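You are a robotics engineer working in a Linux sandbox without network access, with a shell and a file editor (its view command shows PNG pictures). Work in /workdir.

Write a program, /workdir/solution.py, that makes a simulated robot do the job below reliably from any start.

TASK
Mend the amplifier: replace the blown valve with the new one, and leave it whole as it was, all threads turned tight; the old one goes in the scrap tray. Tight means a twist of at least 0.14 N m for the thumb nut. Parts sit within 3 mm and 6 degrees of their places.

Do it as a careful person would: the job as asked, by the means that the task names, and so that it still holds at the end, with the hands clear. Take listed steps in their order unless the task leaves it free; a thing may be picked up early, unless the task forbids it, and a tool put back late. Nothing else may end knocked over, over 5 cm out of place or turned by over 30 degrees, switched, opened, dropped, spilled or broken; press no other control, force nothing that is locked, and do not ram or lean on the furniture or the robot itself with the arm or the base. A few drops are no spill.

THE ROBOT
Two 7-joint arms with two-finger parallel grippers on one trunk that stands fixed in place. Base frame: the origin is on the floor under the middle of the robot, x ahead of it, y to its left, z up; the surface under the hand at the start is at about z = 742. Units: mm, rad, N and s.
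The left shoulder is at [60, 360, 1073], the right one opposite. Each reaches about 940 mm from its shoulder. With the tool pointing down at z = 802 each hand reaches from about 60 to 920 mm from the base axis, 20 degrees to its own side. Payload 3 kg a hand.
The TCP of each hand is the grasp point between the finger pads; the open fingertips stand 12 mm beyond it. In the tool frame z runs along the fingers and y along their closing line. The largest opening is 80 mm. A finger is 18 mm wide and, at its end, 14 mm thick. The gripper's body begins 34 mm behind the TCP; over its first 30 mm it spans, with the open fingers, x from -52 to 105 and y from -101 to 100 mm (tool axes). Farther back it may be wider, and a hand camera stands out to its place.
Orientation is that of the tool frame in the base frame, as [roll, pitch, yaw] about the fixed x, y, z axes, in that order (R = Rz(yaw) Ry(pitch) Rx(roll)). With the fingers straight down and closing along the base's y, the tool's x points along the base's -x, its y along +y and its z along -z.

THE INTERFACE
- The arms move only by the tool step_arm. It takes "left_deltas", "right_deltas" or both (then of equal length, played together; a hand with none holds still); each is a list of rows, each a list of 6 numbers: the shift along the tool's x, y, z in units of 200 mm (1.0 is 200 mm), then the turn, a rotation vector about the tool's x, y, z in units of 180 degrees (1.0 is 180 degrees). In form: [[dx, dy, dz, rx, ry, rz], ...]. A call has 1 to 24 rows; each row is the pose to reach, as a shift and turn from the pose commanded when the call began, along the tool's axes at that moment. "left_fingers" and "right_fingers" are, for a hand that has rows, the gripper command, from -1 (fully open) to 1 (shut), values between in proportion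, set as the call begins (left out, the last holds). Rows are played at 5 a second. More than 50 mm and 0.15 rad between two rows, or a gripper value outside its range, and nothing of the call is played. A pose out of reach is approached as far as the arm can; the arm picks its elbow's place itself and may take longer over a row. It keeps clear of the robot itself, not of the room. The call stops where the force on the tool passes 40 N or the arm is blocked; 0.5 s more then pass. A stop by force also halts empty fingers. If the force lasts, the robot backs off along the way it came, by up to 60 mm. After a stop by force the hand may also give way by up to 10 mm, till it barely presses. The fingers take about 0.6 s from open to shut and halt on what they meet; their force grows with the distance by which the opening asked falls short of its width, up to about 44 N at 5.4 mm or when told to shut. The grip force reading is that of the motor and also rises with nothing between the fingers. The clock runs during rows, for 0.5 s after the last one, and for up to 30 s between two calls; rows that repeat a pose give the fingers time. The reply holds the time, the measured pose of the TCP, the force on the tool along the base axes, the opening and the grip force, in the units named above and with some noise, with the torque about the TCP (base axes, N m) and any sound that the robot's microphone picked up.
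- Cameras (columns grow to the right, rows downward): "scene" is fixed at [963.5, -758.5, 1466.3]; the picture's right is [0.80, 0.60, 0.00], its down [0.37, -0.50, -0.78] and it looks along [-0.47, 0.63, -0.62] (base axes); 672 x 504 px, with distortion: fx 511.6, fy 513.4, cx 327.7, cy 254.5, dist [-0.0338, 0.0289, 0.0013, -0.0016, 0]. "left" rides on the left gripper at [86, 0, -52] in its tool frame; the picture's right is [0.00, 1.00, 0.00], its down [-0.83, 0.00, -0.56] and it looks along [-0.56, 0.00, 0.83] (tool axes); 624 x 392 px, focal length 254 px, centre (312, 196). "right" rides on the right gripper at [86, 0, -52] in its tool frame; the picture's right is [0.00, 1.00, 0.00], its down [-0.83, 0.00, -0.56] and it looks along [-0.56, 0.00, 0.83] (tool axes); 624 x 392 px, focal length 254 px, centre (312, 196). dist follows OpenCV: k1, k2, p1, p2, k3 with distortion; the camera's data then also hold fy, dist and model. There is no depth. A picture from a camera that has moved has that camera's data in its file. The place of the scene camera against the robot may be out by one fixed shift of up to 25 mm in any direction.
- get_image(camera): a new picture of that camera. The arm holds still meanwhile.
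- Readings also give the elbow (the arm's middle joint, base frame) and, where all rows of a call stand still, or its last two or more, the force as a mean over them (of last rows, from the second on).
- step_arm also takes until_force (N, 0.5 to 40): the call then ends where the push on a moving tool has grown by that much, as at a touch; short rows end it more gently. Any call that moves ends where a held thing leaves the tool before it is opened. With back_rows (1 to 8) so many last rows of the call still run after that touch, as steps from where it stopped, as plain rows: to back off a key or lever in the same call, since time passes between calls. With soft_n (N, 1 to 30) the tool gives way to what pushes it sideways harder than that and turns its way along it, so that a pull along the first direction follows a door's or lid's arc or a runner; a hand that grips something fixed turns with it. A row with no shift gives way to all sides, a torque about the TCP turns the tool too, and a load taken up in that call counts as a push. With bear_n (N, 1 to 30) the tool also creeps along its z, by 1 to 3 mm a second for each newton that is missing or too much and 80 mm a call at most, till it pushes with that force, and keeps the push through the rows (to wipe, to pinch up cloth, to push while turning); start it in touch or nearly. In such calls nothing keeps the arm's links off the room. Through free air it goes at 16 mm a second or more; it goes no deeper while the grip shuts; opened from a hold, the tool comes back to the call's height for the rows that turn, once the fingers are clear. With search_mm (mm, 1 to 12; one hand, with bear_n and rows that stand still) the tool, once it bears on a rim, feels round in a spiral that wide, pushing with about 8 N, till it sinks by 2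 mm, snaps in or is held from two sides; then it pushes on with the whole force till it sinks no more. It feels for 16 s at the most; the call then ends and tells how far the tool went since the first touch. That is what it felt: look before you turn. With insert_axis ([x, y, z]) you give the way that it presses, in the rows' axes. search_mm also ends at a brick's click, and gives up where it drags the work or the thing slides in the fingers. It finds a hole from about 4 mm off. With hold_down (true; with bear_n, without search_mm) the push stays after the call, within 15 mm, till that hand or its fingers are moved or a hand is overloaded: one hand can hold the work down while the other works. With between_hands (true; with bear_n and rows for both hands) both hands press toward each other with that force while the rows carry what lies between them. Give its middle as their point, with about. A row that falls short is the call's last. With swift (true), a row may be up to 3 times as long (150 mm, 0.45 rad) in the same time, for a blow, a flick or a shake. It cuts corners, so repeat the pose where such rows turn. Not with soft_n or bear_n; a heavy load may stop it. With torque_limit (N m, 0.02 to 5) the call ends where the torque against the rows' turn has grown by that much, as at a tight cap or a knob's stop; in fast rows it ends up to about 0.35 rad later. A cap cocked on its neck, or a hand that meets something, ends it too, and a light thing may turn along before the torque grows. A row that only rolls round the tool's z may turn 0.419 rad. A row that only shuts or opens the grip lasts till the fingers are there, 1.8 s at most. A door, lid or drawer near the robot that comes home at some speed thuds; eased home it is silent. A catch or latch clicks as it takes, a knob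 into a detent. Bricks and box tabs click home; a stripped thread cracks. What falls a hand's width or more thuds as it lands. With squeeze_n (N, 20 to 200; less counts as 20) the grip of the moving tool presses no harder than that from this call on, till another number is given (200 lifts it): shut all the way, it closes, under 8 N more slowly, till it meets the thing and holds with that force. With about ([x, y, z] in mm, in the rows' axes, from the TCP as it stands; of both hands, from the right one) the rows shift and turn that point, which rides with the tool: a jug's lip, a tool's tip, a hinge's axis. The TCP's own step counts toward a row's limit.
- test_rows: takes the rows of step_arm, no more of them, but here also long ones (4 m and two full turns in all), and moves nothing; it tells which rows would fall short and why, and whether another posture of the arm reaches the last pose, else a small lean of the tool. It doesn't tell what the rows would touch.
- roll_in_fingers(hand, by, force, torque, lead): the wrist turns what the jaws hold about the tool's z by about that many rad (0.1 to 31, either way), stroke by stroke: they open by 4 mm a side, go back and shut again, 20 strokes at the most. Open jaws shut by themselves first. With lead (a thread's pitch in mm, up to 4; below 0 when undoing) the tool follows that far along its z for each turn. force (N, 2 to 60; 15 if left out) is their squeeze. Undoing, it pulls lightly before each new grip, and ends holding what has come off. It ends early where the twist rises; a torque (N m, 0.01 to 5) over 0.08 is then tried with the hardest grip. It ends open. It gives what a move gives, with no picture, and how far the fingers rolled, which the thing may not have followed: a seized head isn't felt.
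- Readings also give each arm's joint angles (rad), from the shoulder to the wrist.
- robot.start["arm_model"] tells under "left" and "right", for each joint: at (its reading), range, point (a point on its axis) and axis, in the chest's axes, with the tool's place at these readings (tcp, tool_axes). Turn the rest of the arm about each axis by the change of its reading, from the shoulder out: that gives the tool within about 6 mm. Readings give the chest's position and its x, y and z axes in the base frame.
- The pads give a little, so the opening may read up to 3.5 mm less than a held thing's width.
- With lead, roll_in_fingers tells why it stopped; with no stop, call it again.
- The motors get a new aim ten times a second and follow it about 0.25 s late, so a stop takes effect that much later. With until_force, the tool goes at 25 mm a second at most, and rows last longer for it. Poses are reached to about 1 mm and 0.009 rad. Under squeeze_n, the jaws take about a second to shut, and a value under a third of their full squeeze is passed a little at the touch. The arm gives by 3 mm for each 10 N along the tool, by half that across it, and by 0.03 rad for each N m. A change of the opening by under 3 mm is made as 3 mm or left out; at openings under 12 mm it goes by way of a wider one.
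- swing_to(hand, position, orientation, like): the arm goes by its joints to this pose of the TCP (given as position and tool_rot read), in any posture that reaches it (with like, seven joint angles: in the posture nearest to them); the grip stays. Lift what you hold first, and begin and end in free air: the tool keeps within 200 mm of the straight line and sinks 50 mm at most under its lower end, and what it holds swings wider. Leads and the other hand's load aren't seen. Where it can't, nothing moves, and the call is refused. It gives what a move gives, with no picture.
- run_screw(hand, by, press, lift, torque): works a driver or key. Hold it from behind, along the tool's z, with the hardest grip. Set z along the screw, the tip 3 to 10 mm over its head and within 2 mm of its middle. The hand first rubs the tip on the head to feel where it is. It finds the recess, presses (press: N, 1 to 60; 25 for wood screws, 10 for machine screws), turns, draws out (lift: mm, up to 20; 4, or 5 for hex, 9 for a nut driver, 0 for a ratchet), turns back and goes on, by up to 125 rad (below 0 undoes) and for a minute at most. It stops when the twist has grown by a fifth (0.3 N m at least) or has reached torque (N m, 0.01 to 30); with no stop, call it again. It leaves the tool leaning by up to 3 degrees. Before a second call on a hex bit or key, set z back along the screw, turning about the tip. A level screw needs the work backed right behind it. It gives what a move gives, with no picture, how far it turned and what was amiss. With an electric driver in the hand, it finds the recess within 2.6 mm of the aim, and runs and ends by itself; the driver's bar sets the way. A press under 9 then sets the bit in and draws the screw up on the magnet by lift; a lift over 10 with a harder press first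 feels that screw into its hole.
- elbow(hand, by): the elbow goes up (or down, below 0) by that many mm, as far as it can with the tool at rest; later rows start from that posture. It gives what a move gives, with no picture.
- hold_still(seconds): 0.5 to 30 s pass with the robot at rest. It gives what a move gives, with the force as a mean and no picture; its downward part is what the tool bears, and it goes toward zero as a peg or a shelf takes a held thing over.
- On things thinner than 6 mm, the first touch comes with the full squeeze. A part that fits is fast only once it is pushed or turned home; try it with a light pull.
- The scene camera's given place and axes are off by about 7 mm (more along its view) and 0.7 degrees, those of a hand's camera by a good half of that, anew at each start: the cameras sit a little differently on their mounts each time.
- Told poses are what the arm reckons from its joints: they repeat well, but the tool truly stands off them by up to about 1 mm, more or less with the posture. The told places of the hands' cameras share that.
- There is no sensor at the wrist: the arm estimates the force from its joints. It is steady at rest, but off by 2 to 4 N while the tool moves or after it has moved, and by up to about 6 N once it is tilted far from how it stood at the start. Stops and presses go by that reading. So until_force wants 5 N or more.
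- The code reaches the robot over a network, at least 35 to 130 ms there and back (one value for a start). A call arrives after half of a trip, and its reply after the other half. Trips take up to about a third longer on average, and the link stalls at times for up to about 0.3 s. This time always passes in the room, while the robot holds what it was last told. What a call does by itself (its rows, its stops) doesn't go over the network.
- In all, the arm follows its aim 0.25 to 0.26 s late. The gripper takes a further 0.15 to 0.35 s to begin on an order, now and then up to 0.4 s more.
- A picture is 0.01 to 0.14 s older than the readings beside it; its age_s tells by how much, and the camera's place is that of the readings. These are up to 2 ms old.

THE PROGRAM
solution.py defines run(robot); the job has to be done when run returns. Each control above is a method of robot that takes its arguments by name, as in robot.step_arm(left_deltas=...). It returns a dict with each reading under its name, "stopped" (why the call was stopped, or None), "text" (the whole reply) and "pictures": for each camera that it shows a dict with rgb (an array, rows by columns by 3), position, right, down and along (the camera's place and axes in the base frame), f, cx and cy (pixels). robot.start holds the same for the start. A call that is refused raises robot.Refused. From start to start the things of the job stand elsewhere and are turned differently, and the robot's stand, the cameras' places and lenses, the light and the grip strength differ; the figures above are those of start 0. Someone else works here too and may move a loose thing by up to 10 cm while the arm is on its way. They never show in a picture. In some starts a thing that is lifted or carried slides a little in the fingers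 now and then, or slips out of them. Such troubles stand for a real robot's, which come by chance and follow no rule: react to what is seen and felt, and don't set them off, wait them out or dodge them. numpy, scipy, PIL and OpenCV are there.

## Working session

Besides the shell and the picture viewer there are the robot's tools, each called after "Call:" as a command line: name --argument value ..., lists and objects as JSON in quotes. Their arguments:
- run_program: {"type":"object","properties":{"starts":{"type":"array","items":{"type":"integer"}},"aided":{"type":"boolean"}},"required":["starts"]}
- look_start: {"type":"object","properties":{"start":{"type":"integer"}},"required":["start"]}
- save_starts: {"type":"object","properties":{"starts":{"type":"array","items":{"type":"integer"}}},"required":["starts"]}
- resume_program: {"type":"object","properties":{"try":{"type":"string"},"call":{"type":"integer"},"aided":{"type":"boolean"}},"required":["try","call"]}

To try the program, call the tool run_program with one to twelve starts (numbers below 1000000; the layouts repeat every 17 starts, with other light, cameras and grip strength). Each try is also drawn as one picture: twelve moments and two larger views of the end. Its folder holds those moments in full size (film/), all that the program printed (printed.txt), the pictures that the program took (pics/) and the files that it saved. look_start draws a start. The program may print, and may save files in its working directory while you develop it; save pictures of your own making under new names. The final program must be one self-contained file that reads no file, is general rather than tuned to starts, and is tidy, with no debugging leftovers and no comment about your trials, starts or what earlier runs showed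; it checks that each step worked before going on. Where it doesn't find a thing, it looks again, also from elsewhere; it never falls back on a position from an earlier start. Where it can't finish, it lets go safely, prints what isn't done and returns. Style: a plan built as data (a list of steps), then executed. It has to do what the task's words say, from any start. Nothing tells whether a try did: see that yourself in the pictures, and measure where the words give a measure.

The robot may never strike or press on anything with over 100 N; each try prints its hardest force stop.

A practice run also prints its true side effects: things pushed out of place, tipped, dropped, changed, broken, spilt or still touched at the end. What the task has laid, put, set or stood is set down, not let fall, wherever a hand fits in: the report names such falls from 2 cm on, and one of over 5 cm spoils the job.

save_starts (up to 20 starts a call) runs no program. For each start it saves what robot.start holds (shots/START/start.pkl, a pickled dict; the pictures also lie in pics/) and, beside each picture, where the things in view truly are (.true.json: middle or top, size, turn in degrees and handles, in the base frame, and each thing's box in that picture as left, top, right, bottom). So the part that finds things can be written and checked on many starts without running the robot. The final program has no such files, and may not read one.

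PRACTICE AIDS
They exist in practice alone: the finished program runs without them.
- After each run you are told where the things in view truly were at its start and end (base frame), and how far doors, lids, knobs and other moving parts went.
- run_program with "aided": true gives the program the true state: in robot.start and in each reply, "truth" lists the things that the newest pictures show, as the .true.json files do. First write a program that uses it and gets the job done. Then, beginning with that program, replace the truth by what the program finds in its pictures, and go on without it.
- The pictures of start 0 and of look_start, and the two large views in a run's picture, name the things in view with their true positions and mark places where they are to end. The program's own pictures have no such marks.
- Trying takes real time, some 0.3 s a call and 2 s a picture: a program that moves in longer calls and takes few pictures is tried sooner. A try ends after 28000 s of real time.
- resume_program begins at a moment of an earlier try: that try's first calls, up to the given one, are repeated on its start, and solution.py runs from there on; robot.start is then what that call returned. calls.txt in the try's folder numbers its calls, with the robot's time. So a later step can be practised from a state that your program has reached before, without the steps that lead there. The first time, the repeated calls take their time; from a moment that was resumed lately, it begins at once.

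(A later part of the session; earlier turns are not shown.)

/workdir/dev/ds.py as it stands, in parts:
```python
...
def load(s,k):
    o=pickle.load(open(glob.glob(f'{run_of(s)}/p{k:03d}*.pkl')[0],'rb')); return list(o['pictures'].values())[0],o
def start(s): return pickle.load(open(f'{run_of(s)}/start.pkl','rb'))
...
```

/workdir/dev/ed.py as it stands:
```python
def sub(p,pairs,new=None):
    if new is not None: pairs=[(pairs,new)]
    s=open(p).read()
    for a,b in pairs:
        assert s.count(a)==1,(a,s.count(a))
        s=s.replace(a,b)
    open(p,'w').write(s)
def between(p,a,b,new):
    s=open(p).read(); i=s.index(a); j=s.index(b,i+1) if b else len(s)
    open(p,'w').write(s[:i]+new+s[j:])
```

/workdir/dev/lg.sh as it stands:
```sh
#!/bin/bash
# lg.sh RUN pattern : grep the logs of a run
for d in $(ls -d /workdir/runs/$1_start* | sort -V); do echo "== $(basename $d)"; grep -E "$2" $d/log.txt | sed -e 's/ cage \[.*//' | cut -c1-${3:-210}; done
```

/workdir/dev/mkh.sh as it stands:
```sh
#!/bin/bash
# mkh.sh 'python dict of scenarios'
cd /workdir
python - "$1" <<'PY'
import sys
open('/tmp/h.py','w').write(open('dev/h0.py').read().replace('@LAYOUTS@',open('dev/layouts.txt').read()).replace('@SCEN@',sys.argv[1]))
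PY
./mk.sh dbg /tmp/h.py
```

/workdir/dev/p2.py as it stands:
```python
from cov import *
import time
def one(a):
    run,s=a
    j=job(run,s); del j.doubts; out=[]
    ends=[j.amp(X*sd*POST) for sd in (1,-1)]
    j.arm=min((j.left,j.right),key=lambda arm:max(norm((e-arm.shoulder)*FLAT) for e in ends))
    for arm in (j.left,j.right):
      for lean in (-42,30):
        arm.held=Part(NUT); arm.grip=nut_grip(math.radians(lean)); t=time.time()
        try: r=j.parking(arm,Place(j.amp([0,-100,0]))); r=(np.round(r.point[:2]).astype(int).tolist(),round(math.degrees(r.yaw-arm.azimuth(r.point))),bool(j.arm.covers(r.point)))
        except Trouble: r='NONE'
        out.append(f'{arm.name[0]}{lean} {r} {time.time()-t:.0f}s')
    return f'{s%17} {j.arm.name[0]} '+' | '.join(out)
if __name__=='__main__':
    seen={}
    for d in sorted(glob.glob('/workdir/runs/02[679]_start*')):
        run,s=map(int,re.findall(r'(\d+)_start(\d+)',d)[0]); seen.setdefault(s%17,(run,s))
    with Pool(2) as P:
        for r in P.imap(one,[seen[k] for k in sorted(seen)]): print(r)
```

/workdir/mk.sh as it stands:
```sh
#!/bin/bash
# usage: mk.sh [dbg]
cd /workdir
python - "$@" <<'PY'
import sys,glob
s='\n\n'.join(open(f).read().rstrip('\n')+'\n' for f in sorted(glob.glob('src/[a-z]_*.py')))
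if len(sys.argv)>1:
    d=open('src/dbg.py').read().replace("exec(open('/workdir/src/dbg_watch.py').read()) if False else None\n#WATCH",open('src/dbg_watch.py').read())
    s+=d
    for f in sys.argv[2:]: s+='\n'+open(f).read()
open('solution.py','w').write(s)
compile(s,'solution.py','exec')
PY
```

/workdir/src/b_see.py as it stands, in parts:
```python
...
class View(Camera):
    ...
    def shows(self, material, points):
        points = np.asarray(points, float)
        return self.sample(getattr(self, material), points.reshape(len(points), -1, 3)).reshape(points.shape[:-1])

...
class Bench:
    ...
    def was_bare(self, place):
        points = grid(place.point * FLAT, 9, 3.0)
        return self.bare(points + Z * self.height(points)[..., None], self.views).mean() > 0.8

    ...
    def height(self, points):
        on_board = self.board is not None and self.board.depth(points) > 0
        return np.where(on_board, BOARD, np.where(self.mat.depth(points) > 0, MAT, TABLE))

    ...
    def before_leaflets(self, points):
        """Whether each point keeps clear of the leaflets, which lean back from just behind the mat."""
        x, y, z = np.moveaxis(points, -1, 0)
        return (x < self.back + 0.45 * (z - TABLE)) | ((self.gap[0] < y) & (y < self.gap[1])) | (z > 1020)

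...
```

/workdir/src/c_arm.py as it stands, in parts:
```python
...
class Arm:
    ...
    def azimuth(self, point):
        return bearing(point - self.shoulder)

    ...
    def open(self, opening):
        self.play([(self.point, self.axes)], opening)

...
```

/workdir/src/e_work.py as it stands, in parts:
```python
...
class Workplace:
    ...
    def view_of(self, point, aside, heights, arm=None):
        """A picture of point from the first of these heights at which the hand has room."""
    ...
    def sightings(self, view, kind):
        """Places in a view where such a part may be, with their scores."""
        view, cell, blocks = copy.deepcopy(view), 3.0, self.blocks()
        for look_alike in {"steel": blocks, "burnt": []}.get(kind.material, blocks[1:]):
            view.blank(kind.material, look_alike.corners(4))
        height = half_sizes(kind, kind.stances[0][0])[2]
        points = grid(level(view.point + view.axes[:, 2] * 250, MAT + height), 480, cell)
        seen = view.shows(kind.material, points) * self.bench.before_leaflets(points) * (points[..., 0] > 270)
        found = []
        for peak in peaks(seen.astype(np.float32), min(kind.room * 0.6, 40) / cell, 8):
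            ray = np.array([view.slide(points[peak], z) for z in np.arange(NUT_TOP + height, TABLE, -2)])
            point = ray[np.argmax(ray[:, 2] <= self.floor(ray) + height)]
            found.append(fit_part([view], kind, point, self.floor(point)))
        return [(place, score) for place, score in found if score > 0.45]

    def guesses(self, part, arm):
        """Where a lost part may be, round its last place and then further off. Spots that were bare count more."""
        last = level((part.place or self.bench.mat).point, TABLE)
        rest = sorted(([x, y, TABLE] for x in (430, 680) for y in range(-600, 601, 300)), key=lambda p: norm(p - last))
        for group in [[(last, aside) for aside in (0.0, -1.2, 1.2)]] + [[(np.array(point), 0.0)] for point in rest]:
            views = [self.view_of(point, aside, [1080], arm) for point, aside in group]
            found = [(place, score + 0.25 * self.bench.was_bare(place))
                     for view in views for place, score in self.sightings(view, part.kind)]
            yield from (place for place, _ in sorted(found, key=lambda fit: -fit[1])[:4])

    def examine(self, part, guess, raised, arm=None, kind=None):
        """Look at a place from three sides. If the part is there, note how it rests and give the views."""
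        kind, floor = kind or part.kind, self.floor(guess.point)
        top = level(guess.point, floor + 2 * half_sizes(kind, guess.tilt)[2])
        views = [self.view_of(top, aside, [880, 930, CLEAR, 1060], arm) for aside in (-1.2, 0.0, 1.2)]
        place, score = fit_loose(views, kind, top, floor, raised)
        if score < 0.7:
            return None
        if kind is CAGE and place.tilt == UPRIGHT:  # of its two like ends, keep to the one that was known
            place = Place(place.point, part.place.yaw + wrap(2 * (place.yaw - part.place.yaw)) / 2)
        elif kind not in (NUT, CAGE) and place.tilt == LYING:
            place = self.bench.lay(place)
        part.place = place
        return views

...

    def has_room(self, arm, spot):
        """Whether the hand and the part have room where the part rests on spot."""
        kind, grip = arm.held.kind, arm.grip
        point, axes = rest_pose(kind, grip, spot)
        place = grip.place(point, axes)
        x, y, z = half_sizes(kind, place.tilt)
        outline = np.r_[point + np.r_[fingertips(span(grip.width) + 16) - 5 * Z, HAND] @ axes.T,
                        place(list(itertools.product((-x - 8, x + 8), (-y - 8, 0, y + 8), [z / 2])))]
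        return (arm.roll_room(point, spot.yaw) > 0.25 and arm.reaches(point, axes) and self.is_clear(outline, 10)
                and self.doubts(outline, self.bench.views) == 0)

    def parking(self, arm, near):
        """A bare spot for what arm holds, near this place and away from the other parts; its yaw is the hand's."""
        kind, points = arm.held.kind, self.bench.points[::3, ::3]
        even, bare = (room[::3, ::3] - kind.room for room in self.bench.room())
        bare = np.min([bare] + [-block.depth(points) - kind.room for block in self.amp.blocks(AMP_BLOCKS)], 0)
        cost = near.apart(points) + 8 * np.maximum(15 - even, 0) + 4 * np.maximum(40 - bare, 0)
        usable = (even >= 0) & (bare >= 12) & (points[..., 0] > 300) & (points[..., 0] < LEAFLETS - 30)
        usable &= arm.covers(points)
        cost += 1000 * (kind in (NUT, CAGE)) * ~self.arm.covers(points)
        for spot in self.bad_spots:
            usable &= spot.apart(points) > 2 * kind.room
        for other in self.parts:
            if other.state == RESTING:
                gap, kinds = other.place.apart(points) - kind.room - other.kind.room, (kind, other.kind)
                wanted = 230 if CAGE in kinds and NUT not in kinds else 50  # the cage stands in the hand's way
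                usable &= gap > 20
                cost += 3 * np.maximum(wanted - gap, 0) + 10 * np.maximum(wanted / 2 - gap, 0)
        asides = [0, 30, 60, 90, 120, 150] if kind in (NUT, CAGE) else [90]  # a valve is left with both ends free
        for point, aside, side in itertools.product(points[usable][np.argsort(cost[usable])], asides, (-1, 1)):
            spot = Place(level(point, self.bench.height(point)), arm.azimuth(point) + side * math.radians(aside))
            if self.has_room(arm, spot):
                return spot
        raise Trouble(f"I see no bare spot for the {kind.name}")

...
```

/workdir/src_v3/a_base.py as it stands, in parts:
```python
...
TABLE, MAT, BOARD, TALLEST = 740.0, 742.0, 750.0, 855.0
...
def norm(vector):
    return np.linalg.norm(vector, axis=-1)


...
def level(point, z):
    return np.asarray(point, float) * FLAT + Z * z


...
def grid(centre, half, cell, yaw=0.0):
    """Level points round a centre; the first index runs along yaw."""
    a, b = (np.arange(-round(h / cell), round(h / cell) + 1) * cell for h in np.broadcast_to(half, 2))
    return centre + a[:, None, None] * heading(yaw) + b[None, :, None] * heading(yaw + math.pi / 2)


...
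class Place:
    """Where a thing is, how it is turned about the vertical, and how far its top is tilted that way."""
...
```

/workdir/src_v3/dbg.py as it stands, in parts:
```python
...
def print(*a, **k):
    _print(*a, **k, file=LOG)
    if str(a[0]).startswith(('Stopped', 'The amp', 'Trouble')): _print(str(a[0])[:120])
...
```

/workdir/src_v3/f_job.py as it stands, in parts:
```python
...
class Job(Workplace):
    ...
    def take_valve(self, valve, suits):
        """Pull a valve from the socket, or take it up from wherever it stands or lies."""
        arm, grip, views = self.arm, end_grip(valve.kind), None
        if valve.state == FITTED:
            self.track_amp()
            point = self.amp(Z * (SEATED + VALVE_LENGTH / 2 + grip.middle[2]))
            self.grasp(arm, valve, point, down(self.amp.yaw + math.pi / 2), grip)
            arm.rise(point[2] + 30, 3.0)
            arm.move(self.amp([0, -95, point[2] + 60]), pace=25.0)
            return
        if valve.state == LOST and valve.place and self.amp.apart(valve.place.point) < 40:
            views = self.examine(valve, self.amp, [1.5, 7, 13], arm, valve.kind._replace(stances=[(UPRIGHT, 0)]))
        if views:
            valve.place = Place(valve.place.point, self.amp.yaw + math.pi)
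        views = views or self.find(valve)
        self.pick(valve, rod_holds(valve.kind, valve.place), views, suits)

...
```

```bash
cd /workdir/dev && python - <<'EOF'
from ed import *
p='/workdir/src/e_work.py'
sub(p,'''        for point, aside, side in itertools.product(points[usable][np.argsort(cost[usable])], asides, (-1, 1)):
            spot = Place(level(point, self.bench.height(point)), arm.azimuth(point) + side * math.radians(aside))
            if self.has_room(arm, spot):
''','''        points = points[usable][np.argsort(cost[usable])]
        for doubts, point, aside, side in itertools.product((0, 3, 10), points, asides, (-1, 1)):
            spot = Place(level(point, self.bench.height(point)), arm.azimuth(point) + side * math.radians(aside))
            if self.has_room(arm, spot, doubts):
''')
sub(p,'''    def has_room(self, arm, spot):
        """Whether the hand and the part have room where the part rests on spot."""''','''    def has_room(self, arm, spot, doubts):
        """Whether the hand and the part have room where the part rests on spot, but for so many doubtful points."""''')
sub(p,"and self.doubts(outline, self.bench.views) == 0)","and self.doubts(outline, self.bench.views) <= doubts)")
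between(p,'''    def guesses(self''','''    def examine(self''','''    def guesses(self, part, arm):
        """Where a lost part may be: round its last place, and then on any spot that was bare at first."""
        last = level((part.place or self.bench.mat).point, TABLE)
        views = [self.view_of(last, aside, [1080], arm) for aside in (0.0, -1.2, 1.2)]
        found = [(place, score + 0.25 * self.bench.was_bare(place))
                 for view in views for place, score in self.sightings(view, part.kind)]
        yield from (place for place, _ in sorted(found, key=lambda fit: -fit[1])[:6])
        for point in sorted(grid(np.array([555, 0, TABLE]), (150, 600), 150)[::2, ::2].reshape(-1, 3),
                            key=lambda point: norm(point - last)):
            found = self.sightings(self.view_of(point, 0.0, [1080], arm), part.kind)
            yield from (place for place, score in found if score > 0.6 and self.bench.was_bare(place))

''')
sub(p,'''        seen = view.shows(kind.material, points) * self.bench.before_leaflets(points) * (points[..., 0] > 270)
''','''        seen = view.shows(kind.material, points) * self.bench.before_leaflets(points)
        seen *= (points[..., 0] > 270) & (np.abs(points[..., 1]) < 830)
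''')
p='/workdir/src/f_job.py'
sub(p,'''        if views:
            valve.place = Place(valve.place.point, self.amp.yaw + math.pi)
''','')
EOF
sed -i 's/for k in sorted(seen)/for k in (12,)/' p2.py; python p2.py; cd ..; python - <<'EOF'
import glob,json,pickle
import numpy as np
for n in ('new valve','scrap tray'):
    c=[]
    for d in glob.glob('/workdir/runs/02[679]_start*'):
        st=pickle.load(open(d+'/start.pkl','rb')); c+=[t['centre'] for t in st['truth'] if t['name']==n and 'centre' in t]
    c=np.array(c); print(n,c.min(0),c.max(0))
EOF
```

```text
12 r l-42 ([576, 9], -120, True) 5s | l30 ([486, -9], -30, True) 2s | r-42 ([549, -18], 90, True) 1s | r30 ([621, -252], 0, True) 1s
new valve [ 362. -706.  758.] [627. -82. 765.]
scrap tray [ 359. -537.  759.] [ 576. -142.  762.]
```

```bash
cd /workdir/dev && python - <<'EOF'
from ed import *
p='/workdir/src/e_work.py'
sub(p,'''        for point in sorted(grid(np.array([555, 0, TABLE]), (150, 600), 150)[::2, ::2].reshape(-1, 3),
                            key=lambda point: norm(point - last)):
''','''        further = np.array([[x, y, TABLE] for x in (430, 680) for y in range(-600, 601, 300)])
        for point in further[np.argsort(norm(further - last))]:
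''')
EOF
./lg.sh 029 "SCEN" ; for s in 1 2 5 10 11; do grep -q "lie', 'scrap" ../runs/029_start$s/log.txt && { echo $s; grep -nE "LIE|!!|blown|find_tray" ../runs/029_start$s/log.txt | cut -c1-220; }; done
```

```text
== 029_start1
SCEN 1 ('drop', 'cage', 1, 30, 10)
== 029_start2
SCEN 2 ('drop', 'cage', 1, 70, 10)
== 029_start3
SCEN 3 ('drop', 'cage', 1, 180, 10)
== 029_start5
SCEN 5 ('drop', 'cage', 2, 25, 10)
== 029_start6
SCEN 6 ('drop', 'blown valve', 1, 20, 9)
== 029_start7
SCEN 7 ('drop', 'blown valve', 1, 55, 9)
== 029_start9
SCEN 9 ('drop', 'blown valve', 1, 130, 9)
== 029_start10
SCEN 10 ('lie', 'scrap tray', 1, (60, 60), 9)
== 029_start11
SCEN 11 ('lie', 'new valve', 1, (-50, 60), 9)
== 029_start12
SCEN 12 ('drop', 'thumb nut', 1, 8, 7)
== 029_start13
SCEN 13 ('drop', 'thumb nut', 1, 45, 7)
== 029_start14
SCEN 14 ('drop', 'new valve', 1, 90, 9)
10
31:7 lay the blown valve in the scrap tray (call 238, pic 14, t 375.0) q2 0.127 -0.141
33:    [242] grasp left blown valve at [766.6 229.3 868.5] yaw 22 z-axis [   0.    0. -100.] middle [ 0.  0. 27.] lean 0 w 29.0 cost ()
39:    LIE ('lie', 'scrap tray', 1, (60, 60), 9)
40:    [287 p18] find_tray: share [0.0, 0.01, 0.04] old [([352.0, -126.0, 877.0], 119.0, 91)]
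43:   !! Trouble the blown valve met something before it was down | set_down:1280 < scrap_valve:1655 < wrapped:1928
46:      truth {'thumb nut': [([621.0, 137.0, 746.0], -98.0, 0), ([630.0, 46.0, 748.0], -105.0, 0)], 'valve cage': [([585.0, 289.0, 788.0], -38.0, 0)], 'new valve': [([398.0, -292.0, 765.0], 57.0, 92)], 'blown valve': [(
47:Trouble while I tried to lay the blown valve in the scrap tray: the blown valve met something before it was down.
48:7 lay the blown valve in the scrap tray (call 297, pic 21, t 467.9) q2 -0.14 0.019
56:    [336 p30] find_tray: share [0.0, 0.0, 0.12] old [([355.0, -130.0, 876.0], 115.0, 91)]
60:    [357 p33] find_tray: share [0.43, 0.39, 0.62] old [([358.0, -135.0, 769.0], 128.0, 92)]
```

```bash
cd /workdir && dev/mkh.sh "{6:('drop','blown valve',1,20,8),7:('drop','blown valve',1,55,8),9:('drop','blown valve',1,130,8),1:('drop','blown valve',1,8,8),2:('lie','scrap tray',1,(110,0),8),10:('lie','scrap tray',1,(0,120),8),12:('drop','thumb nut',1,8,4),13:('drop','thumb nut',1,45,4),5:('drop','blown valve',1,35,8),11:('drop','blown valve',1,250,8),15:('drop','new valve',1,30,9),3:('drop','thumb nut',2,30,6)}"
```

```text
(no output)
```

Call:
run_program --starts '[6,7,9,1,2,10,12,13,5,11,15,3]' --aided true

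```text
start 6: the program ran to its end; ended at 701 s after 464 calls; force stops 0; side effects: blown valve is still touched; picture: runs/032_start6/film.png
truly, at the start (base frame, mm): valve amplifier middle [760.0, 212.0, 817.0], turned -82.0 degrees; valve cage middle [774.0, 161.0, 856.0], turned -82.0 degrees; new valve middle [582.0, -348.0, 762.0], turned 77.0 degrees; thumb nut middle [765.0, 223.0, 893.0], turned -82.0 degrees; thumb nut middle [782.0, 100.0, 893.0], turned -82.0 degrees; blown valve middle [774.0, 161.0, 842.0], turned -82.0 degrees; scrap tray top [524.0, -178.0, 754.0], turned -21.0 degrees; finger guard middle [616.0, 278.0, 755.0], turned -90.0 degrees; scrap tray middle [524.0, -178.0, 762.0], turned -21.0 degrees; guard rest middle [617.0, 280.0, 747.0], turned -90.0 degrees; pickup ring middle [497.0, 271.0, 744.0], turned -90.0 degrees; pickup ring middle [497.0, 347.0, 744.0], turned -90.0 degrees; tailpiece middle [507.0, 205.0, 747.0], turned -90.0 degrees; polish bottle middle [420.0, -30.0, 792.0], turned -90.0 degrees; plywood job board middle [461.0, -317.0, 754.0], turned -90.0 degrees; fret oil bottle middle [351.0, -30.0, 783.0], turned -90.0 degrees
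truly, at the end (base frame, mm): valve amplifier middle [759.0, 212.0, 817.0], turned -83.0 degrees; valve cage middle [432.0, 136.0, 788.0], turned -31.0 degrees; new valve middle [582.0, -348.0, 762.0], turned 77.0 degrees; thumb nut middle [549.0, 152.0, 746.0], turned -39.0 degrees; thumb nut middle [630.0, 126.0, 746.0], turned 91.0 degrees; blown valve middle [501.0, -1.0, 1023.0], turned -180.0 degrees; scrap tray top [524.0, -178.0, 754.0], turned -21.0 degrees; polish bottle middle [420.0, -30.0, 792.0], turned -90.0 degrees; pick tin middle [428.0, 45.0, 770.0], turned -90.0 degrees; orange duster middle [570.0, 32.0, 762.0], its own corners [[619.0, 64.0, 741.0], [645.0, -8.0, 743.0], [525.0, 62.0, 771.0], [505.0, 105.0, 741.0]], 20% lying open; fret oil bottle middle [351.0, -30.0, 783.0], turned -90.0 degrees; wax jar middle [351.0, 45.0, 765.0], turned -90.0 degrees; tailpiece middle [507.0, 205.0, 747.0], turned -90.0 degrees; scrap tray middle [524.0, -178.0, 762.0], turned -21.0 degrees; bridge middle [385.0, 210.0, 746.0], turned -90.0 degrees; pickup ring middle [497.0, 271.0, 744.0], turned -90.0 degrees
('drop', 'blown valve', 1, 20, 8)
Trouble while I tried to lay the blown valve in the scrap tray: the blown valve slipped out of the left hand.
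Trouble while I tried to lay the blown valve in the scrap tray: the fingers met the blown valve on their way round it.
Trouble while I tried to lay the blown valve in the scrap tray: the fingers met the blown valve on their way round it.
Trouble while I tried to lay the blown valve in the scrap tray: the fingers met the blown valve on their way round it.
Trouble while I tried to lay the blown valve in the scrap tray: the fingers met the blown valve on their way round it.
Trouble while I tried to lay the blown valve in the scrap tray: the fingers met the blown valve on their way round it.
Trouble while I tried to let go: I see no bare spot for the blown valve.
Trouble while I tried to let go: I see no bare spot for the blown valve.
Trouble while I tried to let go: I see no bare spot for the blown valve.
Trouble while I tried to let go: I see no bare spot for the blown valve.
Trouble while I tried to let go: I see no bare spot for the blown valve.
Trouble while I tried to let go: I see no bare spot for the blown valve.
Stopped. Not done: lay the blown valve in the scrap tray.

start 7: the program ran to its end; ended at 668 s after 397 calls; force stops 0; side effects: none; picture: runs/032_start7/film.png
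truly, at the start (base frame, mm): valve amplifier middle [786.0, -107.0, 817.0], turned -107.0 degrees; valve cage middle [778.0, -159.0, 856.0], turned -107.0 degrees; new valve middle [373.0, -698.0, 765.0], turned 114.0 degrees; thumb nut middle [796.0, -99.0, 893.0], turned -107.0 degrees; thumb nut middle [760.0, -218.0, 893.0], turned -107.0 degrees; blown valve middle [778.0, -159.0, 842.0], turned -107.0 degrees; scrap tray top [485.0, -553.0, 754.0], turned 176.0 degrees; tailpiece middle [457.0, -45.0, 747.0], turned -90.0 degrees; finger guard middle [566.0, 29.0, 755.0], turned -90.0 degrees; pickup ring middle [447.0, 21.0, 744.0], turned -90.0 degrees; guard rest middle [567.0, 30.0, 747.0], turned -90.0 degrees; pickup ring middle [447.0, 97.0, 744.0], turned -90.0 degrees; covered pickup middle [335.0, 21.0, 753.0], turned -90.0 degrees; bridge middle [335.0, -40.0, 746.0], turned -90.0 degrees; pick tin middle [378.0, -205.0, 770.0], turned -90.0 degrees; orange duster middle [520.0, -218.0, 762.0], its own corners [[569.0, -186.0, 741.0], [595.0, -258.0, 743.0], [475.0, -188.0, 771.0], [455.0, -145.0, 741.0]], 20% lying open
truly, at the end (base frame, mm): valve amplifier middle [786.0, -107.0, 817.0], turned -107.0 degrees; valve cage middle [667.0, 18.0, 788.0], turned -118.0 degrees; new valve middle [373.0, -698.0, 765.0], turned 114.0 degrees; thumb nut middle [613.0, -82.0, 746.0], turned 52.0 degrees; thumb nut middle [605.0, -361.0, 748.0], turned -76.0 degrees; blown valve middle [486.0, -557.0, 769.0], turned 84.0 degrees; scrap tray top [485.0, -553.0, 754.0], turned 176.0 degrees; scrap tray middle [485.0, -553.0, 762.0], turned 176.0 degrees; plywood job board middle [413.0, -590.0, 754.0], turned -92.0 degrees; polish bottle middle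 [370.0, -280.0, 792.0], turned -90.0 degrees; leaflet middle [799.0, -580.0, 873.0], turned -90.0 degrees; fret oil bottle middle [301.0, -280.0, 783.0], turned -90.0 degrees; orange duster middle [520.0, -218.0, 762.0], its own corners [[569.0, -186.0, 741.0], [595.0, -258.0, 743.0], [475.0, -188.0, 771.0], [455.0, -145.0, 741.0]], 20% lying open; pick tin middle [378.0, -205.0, 770.0], turned -90.0 degrees; wax jar middle [301.0, -205.0, 765.0], turned -90.0 degrees; maple caddy middle [435.0, -958.0, 753.0], turned -90.0 degrees
('drop', 'blown valve', 1, 55, 8)
Trouble while I tried to lay the blown valve in the scrap tray: the blown valve slipped out of the right hand.
The amplifier is mended.

start 9: the program ran to its end; ended at 575 s after 346 calls; force stops 0; side effects: none; picture: runs/032_start9/film.png
truly, at the start (base frame, mm): valve amplifier middle [777.0, -51.0, 817.0], turned -79.0 degrees; valve cage middle [794.0, -101.0, 856.0], turned -79.0 degrees; new valve middle [473.0, -523.0, 765.0], turned 81.0 degrees; thumb nut middle [782.0, -40.0, 893.0], turned -79.0 degrees; thumb nut middle [805.0, -162.0, 893.0], turned -79.0 degrees; blown valve middle [794.0, -101.0, 842.0], turned -79.0 degrees; scrap tray top [460.0, -653.0, 754.0], turned -162.0 degrees; polish bottle middle [420.0, -230.0, 792.0], turned -90.0 degrees; fret oil bottle middle [351.0, -230.0, 783.0], turned -90.0 degrees; finger guard middle [616.0, 79.0, 755.0], turned -90.0 degrees; guard rest middle [617.0, 80.0, 747.0], turned -90.0 degrees; pick tin middle [428.0, -155.0, 770.0], turned -90.0 degrees; plywood job board middle [559.0, -535.0, 754.0], turned -84.0 degrees; pickup ring middle [497.0, 147.0, 744.0], turned -90.0 degrees; orange duster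 middle [570.0, -168.0, 762.0], its own corners [[619.0, -136.0, 741.0], [645.0, -208.0, 743.0], [525.0, -138.0, 771.0], [505.0, -95.0, 741.0]], 20% lying open; pickup ring middle [497.0, 71.0, 744.0], turned -90.0 degrees
truly, at the end (base frame, mm): valve amplifier middle [777.0, -52.0, 817.0], turned -79.0 degrees; valve cage middle [441.0, -63.0, 788.0], turned -142.0 degrees; new valve middle [473.0, -523.0, 765.0], turned 81.0 degrees; thumb nut middle [622.0, -63.0, 746.0], turned -151.0 degrees; thumb nut middle [603.0, -333.0, 756.0], turned -135.0 degrees; blown valve middle [451.0, -651.0, 768.0], turned 101.0 degrees; scrap tray top [460.0, -653.0, 754.0], turned -162.0 degrees; scrap tray middle [460.0, -653.0, 761.0], turned -162.0 degrees; plywood job board middle [559.0, -535.0, 754.0], turned -84.0 degrees; maple caddy middle [485.0, -908.0, 753.0], turned -90.0 degrees; leaflet middle [849.0, -530.0, 873.0], turned -90.0 degrees; polish bottle middle [420.0, -230.0, 792.0], turned -90.0 degrees
('drop', 'blown valve', 1, 130, 8)
Trouble while I tried to lay the blown valve in the scrap tray: the blown valve slipped out of the right hand.
The amplifier is mended.

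start 1: the program ran to its end; ended at 570 s after 354 calls; force stops 0; side effects: none; picture: runs/032_start1/film.png
truly, at the start (base frame, mm): valve amplifier middle [756.0, 161.0, 817.0], turned -78.0 degrees; valve cage middle [774.0, 111.0, 856.0], turned -78.0 degrees; new valve middle [523.0, -326.0, 765.0], turned -88.0 degrees; thumb nut middle [761.0, 172.0, 893.0], turned -78.0 degrees; thumb nut middle [786.0, 51.0, 893.0], turned -78.0 degrees; blown valve middle [774.0, 111.0, 842.0], turned -78.0 degrees; scrap tray top [410.0, -284.0, 754.0], turned 31.0 degrees; leaflet middle [799.0, -280.0, 873.0], turned -90.0 degrees; plywood job board middle [437.0, -282.0, 754.0], turned -95.0 degrees; orange duster middle [520.0, 82.0, 762.0], its own corners [[569.0, 114.0, 741.0], [595.0, 42.0, 743.0], [475.0, 112.0, 771.0], [455.0, 155.0, 741.0]], 20% lying open; scrap tray middle [410.0, -284.0, 762.0], turned 31.0 degrees; tailpiece middle [457.0, 255.0, 747.0], turned -90.0 degrees; pick tin middle [378.0, 95.0, 770.0], turned -90.0 degrees; finger guard middle [566.0, 328.0, 755.0], turned -90.0 degrees; polish bottle middle [370.0, 20.0, 792.0], turned -90.0 degrees; pickup ring middle [447.0, 321.0, 744.0], turned -90.0 degrees
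truly, at the end (base frame, mm): valve amplifier middle [755.0, 161.0, 817.0], turned -78.0 degrees; valve cage middle [640.0, 64.0, 788.0], turned -28.0 degrees; new valve middle [523.0, -326.0, 765.0], turned -88.0 degrees; thumb nut middle [594.0, 180.0, 746.0], turned -95.0 degrees; thumb nut middle [630.0, -54.0, 748.0], turned -113.0 degrees; blown valve middle [416.0, -286.0, 769.0], turned -56.0 degrees; scrap tray top [410.0, -284.0, 754.0], turned 31.0 degrees; scrap tray middle [410.0, -284.0, 762.0], turned 31.0 degrees; plywood job board middle [437.0, -282.0, 754.0], turned -95.0 degrees; polish bottle middle [370.0, 20.0, 792.0], turned -90.0 degrees; fret oil bottle middle [301.0, 20.0, 783.0], turned -90.0 degrees; pickup ring middle [447.0, 397.0, 744.0], turned -90.0 degrees; covered pickup middle [335.0, 321.0, 753.0], turned -90.0 degrees; leaflet middle [799.0, -280.0, 873.0], turned -90.0 degrees; maple caddy middle [435.0, -658.0, 753.0], turned -90.0 degrees; pickup ring middle [447.0, 321.0, 744.0], turned -90.0 degrees
('drop', 'blown valve', 1, 8, 8)
Trouble while I tried to lay the blown valve in the scrap tray: the blown valve slipped out of the left hand.
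The amplifier is mended.

start 2: the program ran to its end; ended at 2392 s after 1609 calls; force stops 0; side effects: none; picture: runs/032_start2/film.png
truly, at the start (base frame, mm): valve amplifier middle [754.0, 33.0, 817.0], turned -125.0 degrees; valve cage middle [730.0, -13.0, 856.0], turned -125.0 degrees; new valve middle [419.0, -395.0, 765.0], turned -30.0 degrees; thumb nut middle [765.0, 38.0, 893.0], turned -125.0 degrees; thumb nut middle [695.0, -64.0, 893.0], turned -125.0 degrees; blown valve middle [730.0, -13.0, 842.0], turned -125.0 degrees; scrap tray top [575.0, -537.0, 752.0], turned -9.0 degrees; finger guard middle [566.0, 128.0, 755.0], turned -90.0 degrees; guard rest middle [567.0, 130.0, 747.0], turned -90.0 degrees; polish bottle middle [370.0, -180.0, 792.0], turned -90.0 degrees; pickup ring middle [447.0, 197.0, 744.0], turned -90.0 degrees; pickup ring middle [447.0, 121.0, 744.0], turned -90.0 degrees; tailpiece middle [457.0, 55.0, 747.0], turned -90.0 degrees; fret oil bottle middle [301.0, -180.0, 783.0], turned -90.0 degrees; orange duster middle [520.0, -118.0, 762.0], its own corners [[569.0, -86.0, 741.0], [595.0, -158.0, 743.0], [475.0, -88.0, 771.0], [455.0, -45.0, 741.0]], 20% lying open; pick tin middle [378.0, -105.0, 770.0], turned -90.0 degrees
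truly, at the end (base frame, mm): valve amplifier middle [754.0, 33.0, 817.0], turned -125.0 degrees; valve cage middle [649.0, -135.0, 788.0], turned -71.0 degrees; new valve middle [419.0, -395.0, 765.0], turned -30.0 degrees; thumb nut middle [586.0, 0.0, 746.0], turned 33.0 degrees; thumb nut middle [522.0, 9.0, 746.0], turned -41.0 degrees; blown valve middle [686.0, -540.0, 756.0], turned -84.0 degrees; scrap tray top [575.0, -537.0, 752.0], turned -9.0 degrees; plywood job board middle [455.0, -475.0, 754.0], turned -91.0 degrees; scrap tray middle [576.0, -537.0, 760.0], turned -9.0 degrees; polish bottle middle [370.0, -180.0, 792.0], turned -90.0 degrees; fret oil bottle middle [301.0, -180.0, 783.0], turned -90.0 degrees
('lie', 'scrap tray', 1, (110, 0), 8)
Trouble while I tried to lay the blown valve in the scrap tray: the blown valve does not lie in the scrap tray.
Trouble while I tried to lay the blown valve in the scrap tray: the right hand missed the blown valve.
Trouble while I tried to lay the blown valve in the scrap tray: I cannot find the blown valve.
Trouble while I tried to lay the blown valve in the scrap tray: the right hand missed the blown valve.
Trouble while I tried to lay the blown valve in the scrap tray: I cannot find the blown valve.
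Trouble while I tried to lay the blown valve in the scrap tray: I cannot find the blown valve.
Stopped. Not done: lay the blown valve in the scrap tray.

start 10: the program ran to its end; ended at 764 s after 493 calls; force stops 1, the hardest at 44 N; side effects: none; picture: runs/032_start10/film.png
truly, at the start (base frame, mm): valve amplifier middle [740.0, 276.0, 817.0], turned -67.0 degrees; valve cage middle [766.0, 231.0, 856.0], turned -67.0 degrees; new valve middle [398.0, -292.0, 765.0], turned 57.0 degrees; thumb nut middle [742.0, 288.0, 893.0], turned -67.0 degrees; thumb nut middle [790.0, 174.0, 893.0], turned -67.0 degrees; blown valve middle [766.0, 231.0, 842.0], turned -67.0 degrees; scrap tray top [359.0, -142.0, 754.0], turned -136.0 degrees; scrap tray middle [359.0, -142.0, 762.0], turned -136.0 degrees; polish bottle middle [370.0, 120.0, 792.0], turned -90.0 degrees; pick tin middle [378.0, 195.0, 770.0], turned -90.0 degrees; plywood job board middle [428.0, -168.0, 754.0], turned -87.0 degrees; tailpiece middle [457.0, 355.0, 747.0], turned -90.0 degrees; fret oil bottle middle [301.0, 120.0, 783.0], turned -90.0 degrees; orange duster middle [520.0, 182.0, 762.0], its own corners [[569.0, 214.0, 741.0], [595.0, 142.0, 743.0], [475.0, 212.0, 771.0], [455.0, 255.0, 741.0]], 20% lying open; wax jar middle [301.0, 195.0, 765.0], turned -90.0 degrees; bridge middle [335.0, 360.0, 746.0], turned -90.0 degrees
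truly, at the end (base frame, mm): valve amplifier middle [740.0, 276.0, 817.0], turned -67.0 degrees; valve cage middle [585.0, 289.0, 788.0], turned -38.0 degrees; new valve middle [398.0, -292.0, 765.0], turned 57.0 degrees; thumb nut middle [621.0, 46.0, 748.0], turned -136.0 degrees; thumb nut middle [647.0, 126.0, 746.0], turned 112.0 degrees; blown valve middle [454.0, -6.0, 765.0], turned 131.0 degrees; scrap tray top [359.0, -142.0, 754.0], turned -136.0 degrees; covered pickup middle [335.0, 421.0, 753.0], turned -90.0 degrees; pickup ring middle [447.0, 497.0, 744.0], turned -90.0 degrees; pickup ring middle [447.0, 421.0, 744.0], turned -90.0 degrees; maple caddy middle [435.0, -558.0, 753.0], turned -90.0 degrees; bridge middle [335.0, 360.0, 746.0], turned -90.0 degrees; tailpiece middle [457.0, 355.0, 747.0], turned -90.0 degrees; finger guard middle [566.0, 428.0, 755.0], turned -90.0 degrees; guard rest middle [567.0, 430.0, 747.0], turned -90.0 degrees; pick tin middle [378.0, 195.0, 770.0], turned -90.0 degrees
('lie', 'scrap tray', 1, (0, 120), 8)
Trouble while I tried to lay the blown valve in the scrap tray: the blown valve does not lie in the scrap tray.
Trouble while I tried to lay the blown valve in the scrap tray: the fingers met the blown valve on their way round it.
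Trouble while I tried to lay the blown valve in the scrap tray: the fingers met the blown valve on their way round it.
Trouble while I tried to lay the blown valve in the scrap tray: the left hand was stopped in row 1 (left hand): the forc
Trouble while I tried to lay the blown valve in the scrap tray: the fingers met the blown valve on their way round it.
Trouble while I tried to lay the blown valve in the scrap tray: the fingers met the blown valve on their way round it.
Stopped. Not done: lay the blown valve in the scrap tray.

start 12: the program ran to its end; ended at 996 s after 677 calls; force stops 0; side effects: none; picture: runs/032_start12/film.png
truly, at the start (base frame, mm): valve amplifier middle [716.0, -4.0, 817.0], turned -87.0 degrees; valve cage middle [725.0, -55.0, 856.0], turned -87.0 degrees; new valve middle [362.0, -706.0, 765.0], turned -126.0 degrees; thumb nut middle [722.0, 7.0, 893.0], turned -87.0 degrees; thumb nut middle [728.0, -117.0, 893.0], turned -87.0 degrees; blown valve middle [725.0, -55.0, 842.0], turned -87.0 degrees; scrap tray top [571.0, -536.0, 753.0], turned 14.0 degrees; plywood job board middle [451.0, -489.0, 754.0], turned -88.0 degrees; scrap tray middle [572.0, -536.0, 761.0], turned 14.0 degrees; finger guard middle [566.0, 128.0, 755.0], turned -90.0 degrees; leaflet middle [799.0, -480.0, 873.0], turned -90.0 degrees; guard rest middle [567.0, 130.0, 747.0], turned -90.0 degrees
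truly, at the end (base frame, mm): valve amplifier middle [716.0, -4.0, 817.0], turned -87.0 degrees; valve cage middle [725.0, -55.0, 856.0], turned -87.0 degrees; new valve middle [362.0, -706.0, 765.0], turned -126.0 degrees; thumb nut middle [704.0, 6.0, 802.0], turned -135.0 degrees; thumb nut middle [728.0, -117.0, 893.0], turned -87.0 degrees; blown valve middle [725.0, -55.0, 842.0], turned -87.0 degrees; scrap tray top [571.0, -536.0, 753.0], turned 14.0 degrees; plywood job board middle [451.0, -489.0, 754.0], turned -88.0 degrees; scrap tray middle [572.0, -536.0, 761.0], turned 14.0 degrees; polish bottle middle [370.0, -180.0, 792.0], turned -90.0 degrees; fret oil bottle middle [301.0, -180.0, 783.0], turned -90.0 degrees
('drop', 'thumb nut', 1, 8, 4)
Trouble while I tried to put the far thumb nut aside: the thumb nut slipped out of the right hand.
Trouble while I tried to put the far thumb nut aside: I cannot find the thumb nut.
Trouble while I tried to put the far thumb nut aside: I cannot find the thumb nut.
Trouble while I tried to put the far thumb nut aside: I cannot find the thumb nut.
Trouble while I tried to put the far thumb nut aside: I cannot find the thumb nut.
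Trouble while I tried to put the far thumb nut aside: I cannot find the thumb nut.
Stopped. Not done: put the far thumb nut aside.

start 13: the program ran to its end; ended at 399 s after 282 calls; force stops 0; side effects: none; picture: runs/032_start13/film.png
truly, at the start (base frame, mm): valve amplifier middle [770.0, -71.0, 817.0], turned -130.0 degrees; valve cage middle [742.0, -115.0, 856.0], turned -130.0 degrees; new valve middle [558.0, -619.0, 765.0], turned 179.0 degrees; thumb nut middle [782.0, -68.0, 893.0], turned -130.0 degrees; thumb nut middle [702.0, -163.0, 893.0], turned -130.0 degrees; blown valve middle [742.0, -115.0, 842.0], turned -130.0 degrees; scrap tray top [407.0, -638.0, 754.0], turned -33.0 degrees; polish bottle middle [370.0, -280.0, 792.0], turned -90.0 degrees; fret oil bottle middle [301.0, -280.0, 783.0], turned -90.0 degrees; pick tin middle [378.0, -205.0, 770.0], turned -90.0 degrees; wax jar middle [301.0, -205.0, 765.0], turned -90.0 degrees; orange duster middle [520.0, -218.0, 762.0], its own corners [[569.0, -186.0, 741.0], [595.0, -258.0, 743.0], [475.0, -188.0, 771.0], [455.0, -145.0, 741.0]], 20% lying open; plywood job board middle [497.0, -583.0, 754.0], turned -86.0 degrees
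truly, at the end (base frame, mm): valve amplifier middle [770.0, -71.0, 817.0], turned -130.0 degrees; valve cage middle [742.0, -115.0, 856.0], turned -130.0 degrees; new valve middle [558.0, -619.0, 765.0], turned 179.0 degrees; thumb nut middle [750.0, -42.0, 802.0], turned -117.0 degrees; thumb nut middle [701.0, -163.0, 893.0], turned -130.0 degrees; blown valve middle [742.0, -115.0, 842.0], turned -130.0 degrees; scrap tray top [407.0, -638.0, 754.0], turned -33.0 degrees; polish bottle middle [370.0, -280.0, 792.0], turned -90.0 degrees; fret oil bottle middle [301.0, -280.0, 783.0], turned -90.0 degrees; scrap tray middle [407.0, -638.0, 762.0], turned -33.0 degrees; plywood job board middle [497.0, -583.0, 754.0], turned -86.0 degrees; pick tin middle [378.0, -205.0, 770.0], turned -90.0 degrees; wax jar middle [301.0, -205.0, 765.0], turned -90.0 degrees; orange duster middle [520.0, -218.0, 762.0], its own corners [[569.0, -186.0, 741.0], [595.0, -258.0, 743.0], [475.0, -188.0, 771.0], [455.0, -145.0, 741.0]], 20% lying open
('drop', 'thumb nut', 1, 45, 4)
Trouble while I tried to put the far thumb nut aside: the thumb nut slipped out of the right hand.
Trouble while I tried to put the far thumb nut aside: the hand has no room beside the thumb nut.
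Trouble while I tried to put the far thumb nut aside: the hand has no room beside the thumb nut.
Trouble while I tried to put the far thumb nut aside: the hand has no room beside the thumb nut.
Trouble while I tried to put the far thumb nut aside: the hand has no room beside the thumb nut.
Trouble while I tried to put the far thumb nut aside: the hand has no room beside the thumb nut.
Stopped. Not done: put the far thumb nut aside.

start 5: the program ran to its end; ended at 570 s after 357 calls; force stops 0; side effects: gh guard was pushed out of place; picture: runs/032_start5/film.png
truly, at the start (base frame, mm): valve amplifier middle [747.0, 50.0, 817.0], turned -111.0 degrees; valve cage middle [735.0, -1.0, 856.0], turned -111.0 degrees; new valve middle [627.0, -413.0, 758.0], turned -179.0 degrees; thumb nut middle [758.0, 57.0, 893.0], turned -111.0 degrees; thumb nut middle [712.0, -58.0, 893.0], turned -111.0 degrees; blown valve middle [735.0, -1.0, 842.0], turned -111.0 degrees; scrap tray top [376.0, -387.0, 754.0], turned 40.0 degrees; plywood job board middle [455.0, -382.0, 754.0], turned -99.0 degrees; scrap tray middle [376.0, -387.0, 762.0], turned 40.0 degrees; tailpiece middle [457.0, 155.0, 747.0], turned -90.0 degrees; polish bottle middle [370.0, -80.0, 792.0], turned -90.0 degrees; finger guard middle [566.0, 229.0, 755.0], turned -90.0 degrees; leaflet middle [799.0, -380.0, 873.0], turned -90.0 degrees; pickup ring middle [447.0, 221.0, 744.0], turned -90.0 degrees; guard rest middle [567.0, 230.0, 747.0], turned -90.0 degrees; orange duster middle [520.0, -18.0, 762.0], its own corners [[569.0, 14.0, 741.0], [595.0, -58.0, 743.0], [475.0, 12.0, 771.0], [455.0, 55.0, 741.0]], 20% lying open
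truly, at the end (base frame, mm): valve amplifier middle [746.0, 51.0, 817.0], turned -112.0 degrees; valve cage middle [665.0, 263.0, 788.0], turned -9.0 degrees; new valve middle [627.0, -413.0, 758.0], turned -179.0 degrees; thumb nut middle [630.0, 174.0, 746.0], turned -162.0 degrees; thumb nut middle [578.0, 109.0, 746.0], turned -139.0 degrees; blown valve middle [379.0, -391.0, 769.0], turned 132.0 degrees; scrap tray top [376.0, -387.0, 754.0], turned 40.0 degrees; scrap tray middle [376.0, -387.0, 762.0], turned 40.0 degrees; plywood job board middle [455.0, -382.0, 754.0], turned -99.0 degrees; polish bottle middle [370.0, -80.0, 792.0], turned -90.0 degrees; fret oil bottle middle [301.0, -80.0, 783.0], turned -90.0 degrees; maple caddy middle [435.0, -758.0, 753.0], turned -90.0 degrees; pickup ring middle [447.0, 297.0, 744.0], turned -90.0 degrees; pick tin middle [378.0, -5.0, 770.0], turned -90.0 degrees; wax jar middle [301.0, -5.0, 765.0], turned -90.0 degrees; leaflet middle [799.0, -380.0, 873.0], turned -90.0 degrees
('drop', 'blown valve', 1, 35, 8)
Trouble while I tried to lay the blown valve in the scrap tray: the blown valve slipped out of the left hand.
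The amplifier is mended.

start 11: the program ran to its end; ended at 924 s after 625 calls; force stops 0; side effects: blown valve was dropped, not set down; picture: runs/032_start11/film.png
truly, at the start (base frame, mm): valve amplifier middle [718.0, -27.0, 817.0], turned -104.0 degrees; valve cage middle [713.0, -79.0, 856.0], turned -104.0 degrees; new valve middle [474.0, -418.0, 765.0], turned 144.0 degrees; thumb nut middle [727.0, -19.0, 893.0], turned -104.0 degrees; thumb nut middle [698.0, -140.0, 893.0], turned -104.0 degrees; blown valve middle [713.0, -79.0, 842.0], turned -104.0 degrees; scrap tray top [378.0, -432.0, 754.0], turned -105.0 degrees; scrap tray middle [378.0, -432.0, 762.0], turned -105.0 degrees; polish bottle middle [370.0, -180.0, 792.0], turned -90.0 degrees; fret oil bottle middle [301.0, -180.0, 783.0], turned -90.0 degrees; plywood job board middle [422.0, -476.0, 754.0], turned -95.0 degrees; pick tin middle [378.0, -105.0, 770.0], turned -90.0 degrees; wax jar middle [301.0, -105.0, 765.0], turned -90.0 degrees; orange duster middle [520.0, -118.0, 762.0], its own corners [[569.0, -86.0, 741.0], [595.0, -158.0, 743.0], [475.0, -88.0, 771.0], [455.0, -45.0, 741.0]], 20% lying open
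truly, at the end (base frame, mm): valve amplifier middle [718.0, -27.0, 817.0], turned -104.0 degrees; valve cage middle [577.0, 1.0, 788.0], turned -145.0 degrees; new valve middle [474.0, -418.0, 765.0], turned 144.0 degrees; thumb nut middle [467.0, 10.0, 746.0], turned -46.0 degrees; thumb nut middle [603.0, -253.0, 748.0], turned -167.0 degrees; blown valve middle [610.0, -126.0, 755.0], turned 174.0 degrees; scrap tray top [378.0, -432.0, 754.0], turned -105.0 degrees; scrap tray middle [378.0, -432.0, 762.0], turned -105.0 degrees; plywood job board middle [422.0, -476.0, 754.0], turned -95.0 degrees; polish bottle middle [370.0, -180.0, 792.0], turned -90.0 degrees; fret oil bottle middle [301.0, -180.0, 783.0], turned -90.0 degrees
('drop', 'blown valve', 1, 250, 8)
Trouble while I tried to lay the blown valve in the scrap tray: the blown valve slipped out of the right hand.
Trouble while I tried to lay the blown valve in the scrap tray: the hand has no room beside the blown valve.
Trouble while I tried to lay the blown valve in the scrap tray: the hand has no room beside the blown valve.
Trouble while I tried to lay the blown valve in the scrap tray: the hand has no room beside the blown valve.
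Trouble while I tried to lay the blown valve in the scrap tray: the hand has no room beside the blown valve.
Trouble while I tried to lay the blown valve in the scrap tray: the hand has no room beside the blown valve.
Stopped. Not done: lay the blown valve in the scrap tray.

start 15: the program ran to its end; ended at 775 s after 492 calls; force stops 0; side effects: none; picture: runs/032_start15/film.png
truly, at the start (base frame, mm): valve amplifier middle [722.0, 250.0, 817.0], turned -87.0 degrees; valve cage middle [732.0, 199.0, 856.0], turned -87.0 degrees; new valve middle [457.0, -120.0, 765.0], turned -53.0 degrees; thumb nut middle [728.0, 261.0, 893.0], turned -87.0 degrees; thumb nut middle [736.0, 137.0, 893.0], turned -87.0 degrees; blown valve middle [732.0, 199.0, 842.0], turned -87.0 degrees; scrap tray top [513.0, -221.0, 754.0], turned -175.0 degrees; leaflet middle [799.0, -180.0, 873.0], turned -90.0 degrees; tailpiece middle [457.0, 355.0, 747.0], turned -90.0 degrees; pick tin middle [378.0, 195.0, 770.0], turned -90.0 degrees; bridge middle [335.0, 360.0, 746.0], turned -90.0 degrees; covered pickup middle [335.0, 421.0, 753.0], turned -90.0 degrees; pickup ring middle [447.0, 421.0, 744.0], turned -90.0 degrees; scrap tray middle [513.0, -221.0, 762.0], turned -175.0 degrees; wax jar middle [301.0, 195.0, 765.0], turned -90.0 degrees; polish bottle middle [370.0, 120.0, 792.0], turned -90.0 degrees
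truly, at the end (base frame, mm): valve amplifier middle [721.0, 250.0, 817.0], turned -87.0 degrees; valve cage middle [659.0, 441.0, 788.0], turned 7.0 degrees; new valve middle [730.0, 199.0, 842.0], turned -87.0 degrees; thumb nut middle [558.0, 332.0, 746.0], turned -176.0 degrees; thumb nut middle [622.0, 45.0, 748.0], turned -142.0 degrees; blown valve middle [513.0, -217.0, 769.0], turned 90.0 degrees; scrap tray top [513.0, -221.0, 754.0], turned -175.0 degrees; orange duster middle [520.0, 182.0, 762.0], its own corners [[569.0, 214.0, 741.0], [595.0, 142.0, 743.0], [475.0, 212.0, 771.0], [455.0, 255.0, 741.0]], 20% lying open; finger guard middle [566.0, 429.0, 755.0], turned -90.0 degrees; guard rest middle [567.0, 430.0, 747.0], turned -90.0 degrees; tailpiece middle [457.0, 355.0, 747.0], turned -90.0 degrees; maple caddy middle [435.0, -558.0, 753.0], turned -90.0 degrees; pick tin middle [378.0, 195.0, 770.0], turned -90.0 degrees; polish bottle middle [370.0, 120.0, 792.0], turned -90.0 degrees; leaflet middle [799.0, -180.0, 873.0], turned -90.0 degrees; pickup ring middle [447.0, 421.0, 744.0], turned -90.0 degrees
('drop', 'new valve', 1, 30, 9)
Trouble while I tried to fit the new valve: the new valve slipped out of the left hand.
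The amplifier is mended.

start 3: the program ran to its end; ended at 418 s after 253 calls; force stops 0; side effects: none; picture: runs/032_start3/film.png
truly, at the start (base frame, mm): valve amplifier middle [793.0, 145.0, 817.0], turned -116.0 degrees; valve cage middle [777.0, 95.0, 856.0], turned -116.0 degrees; new valve middle [416.0, -618.0, 762.0], turned -40.0 degrees; thumb nut middle [804.0, 151.0, 893.0], turned -116.0 degrees; thumb nut middle [751.0, 39.0, 893.0], turned -116.0 degrees; blown valve middle [777.0, 95.0, 842.0], turned -116.0 degrees; scrap tray top [461.0, -254.0, 754.0], turned -2.0 degrees; scrap tray middle [461.0, -254.0, 762.0], turned -2.0 degrees; leaflet middle [799.0, -380.0, 873.0], turned -90.0 degrees; plywood job board middle [422.0, -378.0, 754.0], turned -90.0 degrees; finger guard middle [566.0, 228.0, 755.0], turned -90.0 degrees; guard rest middle [567.0, 230.0, 747.0], turned -90.0 degrees; polish bottle middle [370.0, -80.0, 792.0], turned -90.0 degrees; pickup ring middle [447.0, 221.0, 744.0], turned -90.0 degrees; pickup ring middle [447.0, 297.0, 744.0], turned -90.0 degrees; tailpiece middle [457.0, 155.0, 747.0], turned -90.0 degrees
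truly, at the end (base frame, mm): valve amplifier middle [794.0, 144.0, 817.0], turned -115.0 degrees; valve cage middle [779.0, 94.0, 856.0], turned -115.0 degrees; new valve middle [416.0, -618.0, 762.0], turned -40.0 degrees; thumb nut middle [603.0, 116.0, 746.0], turned -167.0 degrees; thumb nut middle [657.0, -9.0, 746.0], turned -35.0 degrees; blown valve middle [778.0, 94.0, 842.0], turned -115.0 degrees; scrap tray top [461.0, -254.0, 754.0], turned -2.0 degrees; orange duster middle [520.0, -18.0, 761.0], its own corners [[569.0, 14.0, 741.0], [596.0, -58.0, 743.0], [472.0, 13.0, 771.0], [454.0, 55.0, 741.0]], 20% lying open; finger guard middle [566.0, 228.0, 755.0], turned -90.0 degrees; guard rest middle [567.0, 230.0, 747.0], turned -90.0 degrees; tailpiece middle [457.0, 155.0, 747.0], turned -90.0 degrees; pick tin middle [378.0, -5.0, 770.0], turned -90.0 degrees; polish bottle middle [370.0, -80.0, 792.0], turned -90.0 degrees; scrap tray middle [461.0, -254.0, 762.0], turned -2.0 degrees; pickup ring middle [447.0, 221.0, 744.0], turned -90.0 degrees; wax jar middle [301.0, -5.0, 765.0], turned -90.0 degrees
('drop', 'thumb nut', 2, 30, 6)
Trouble while I tried to put the near thumb nut aside: the thumb nut slipped out of the left hand.
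The amplifier is mended.
```

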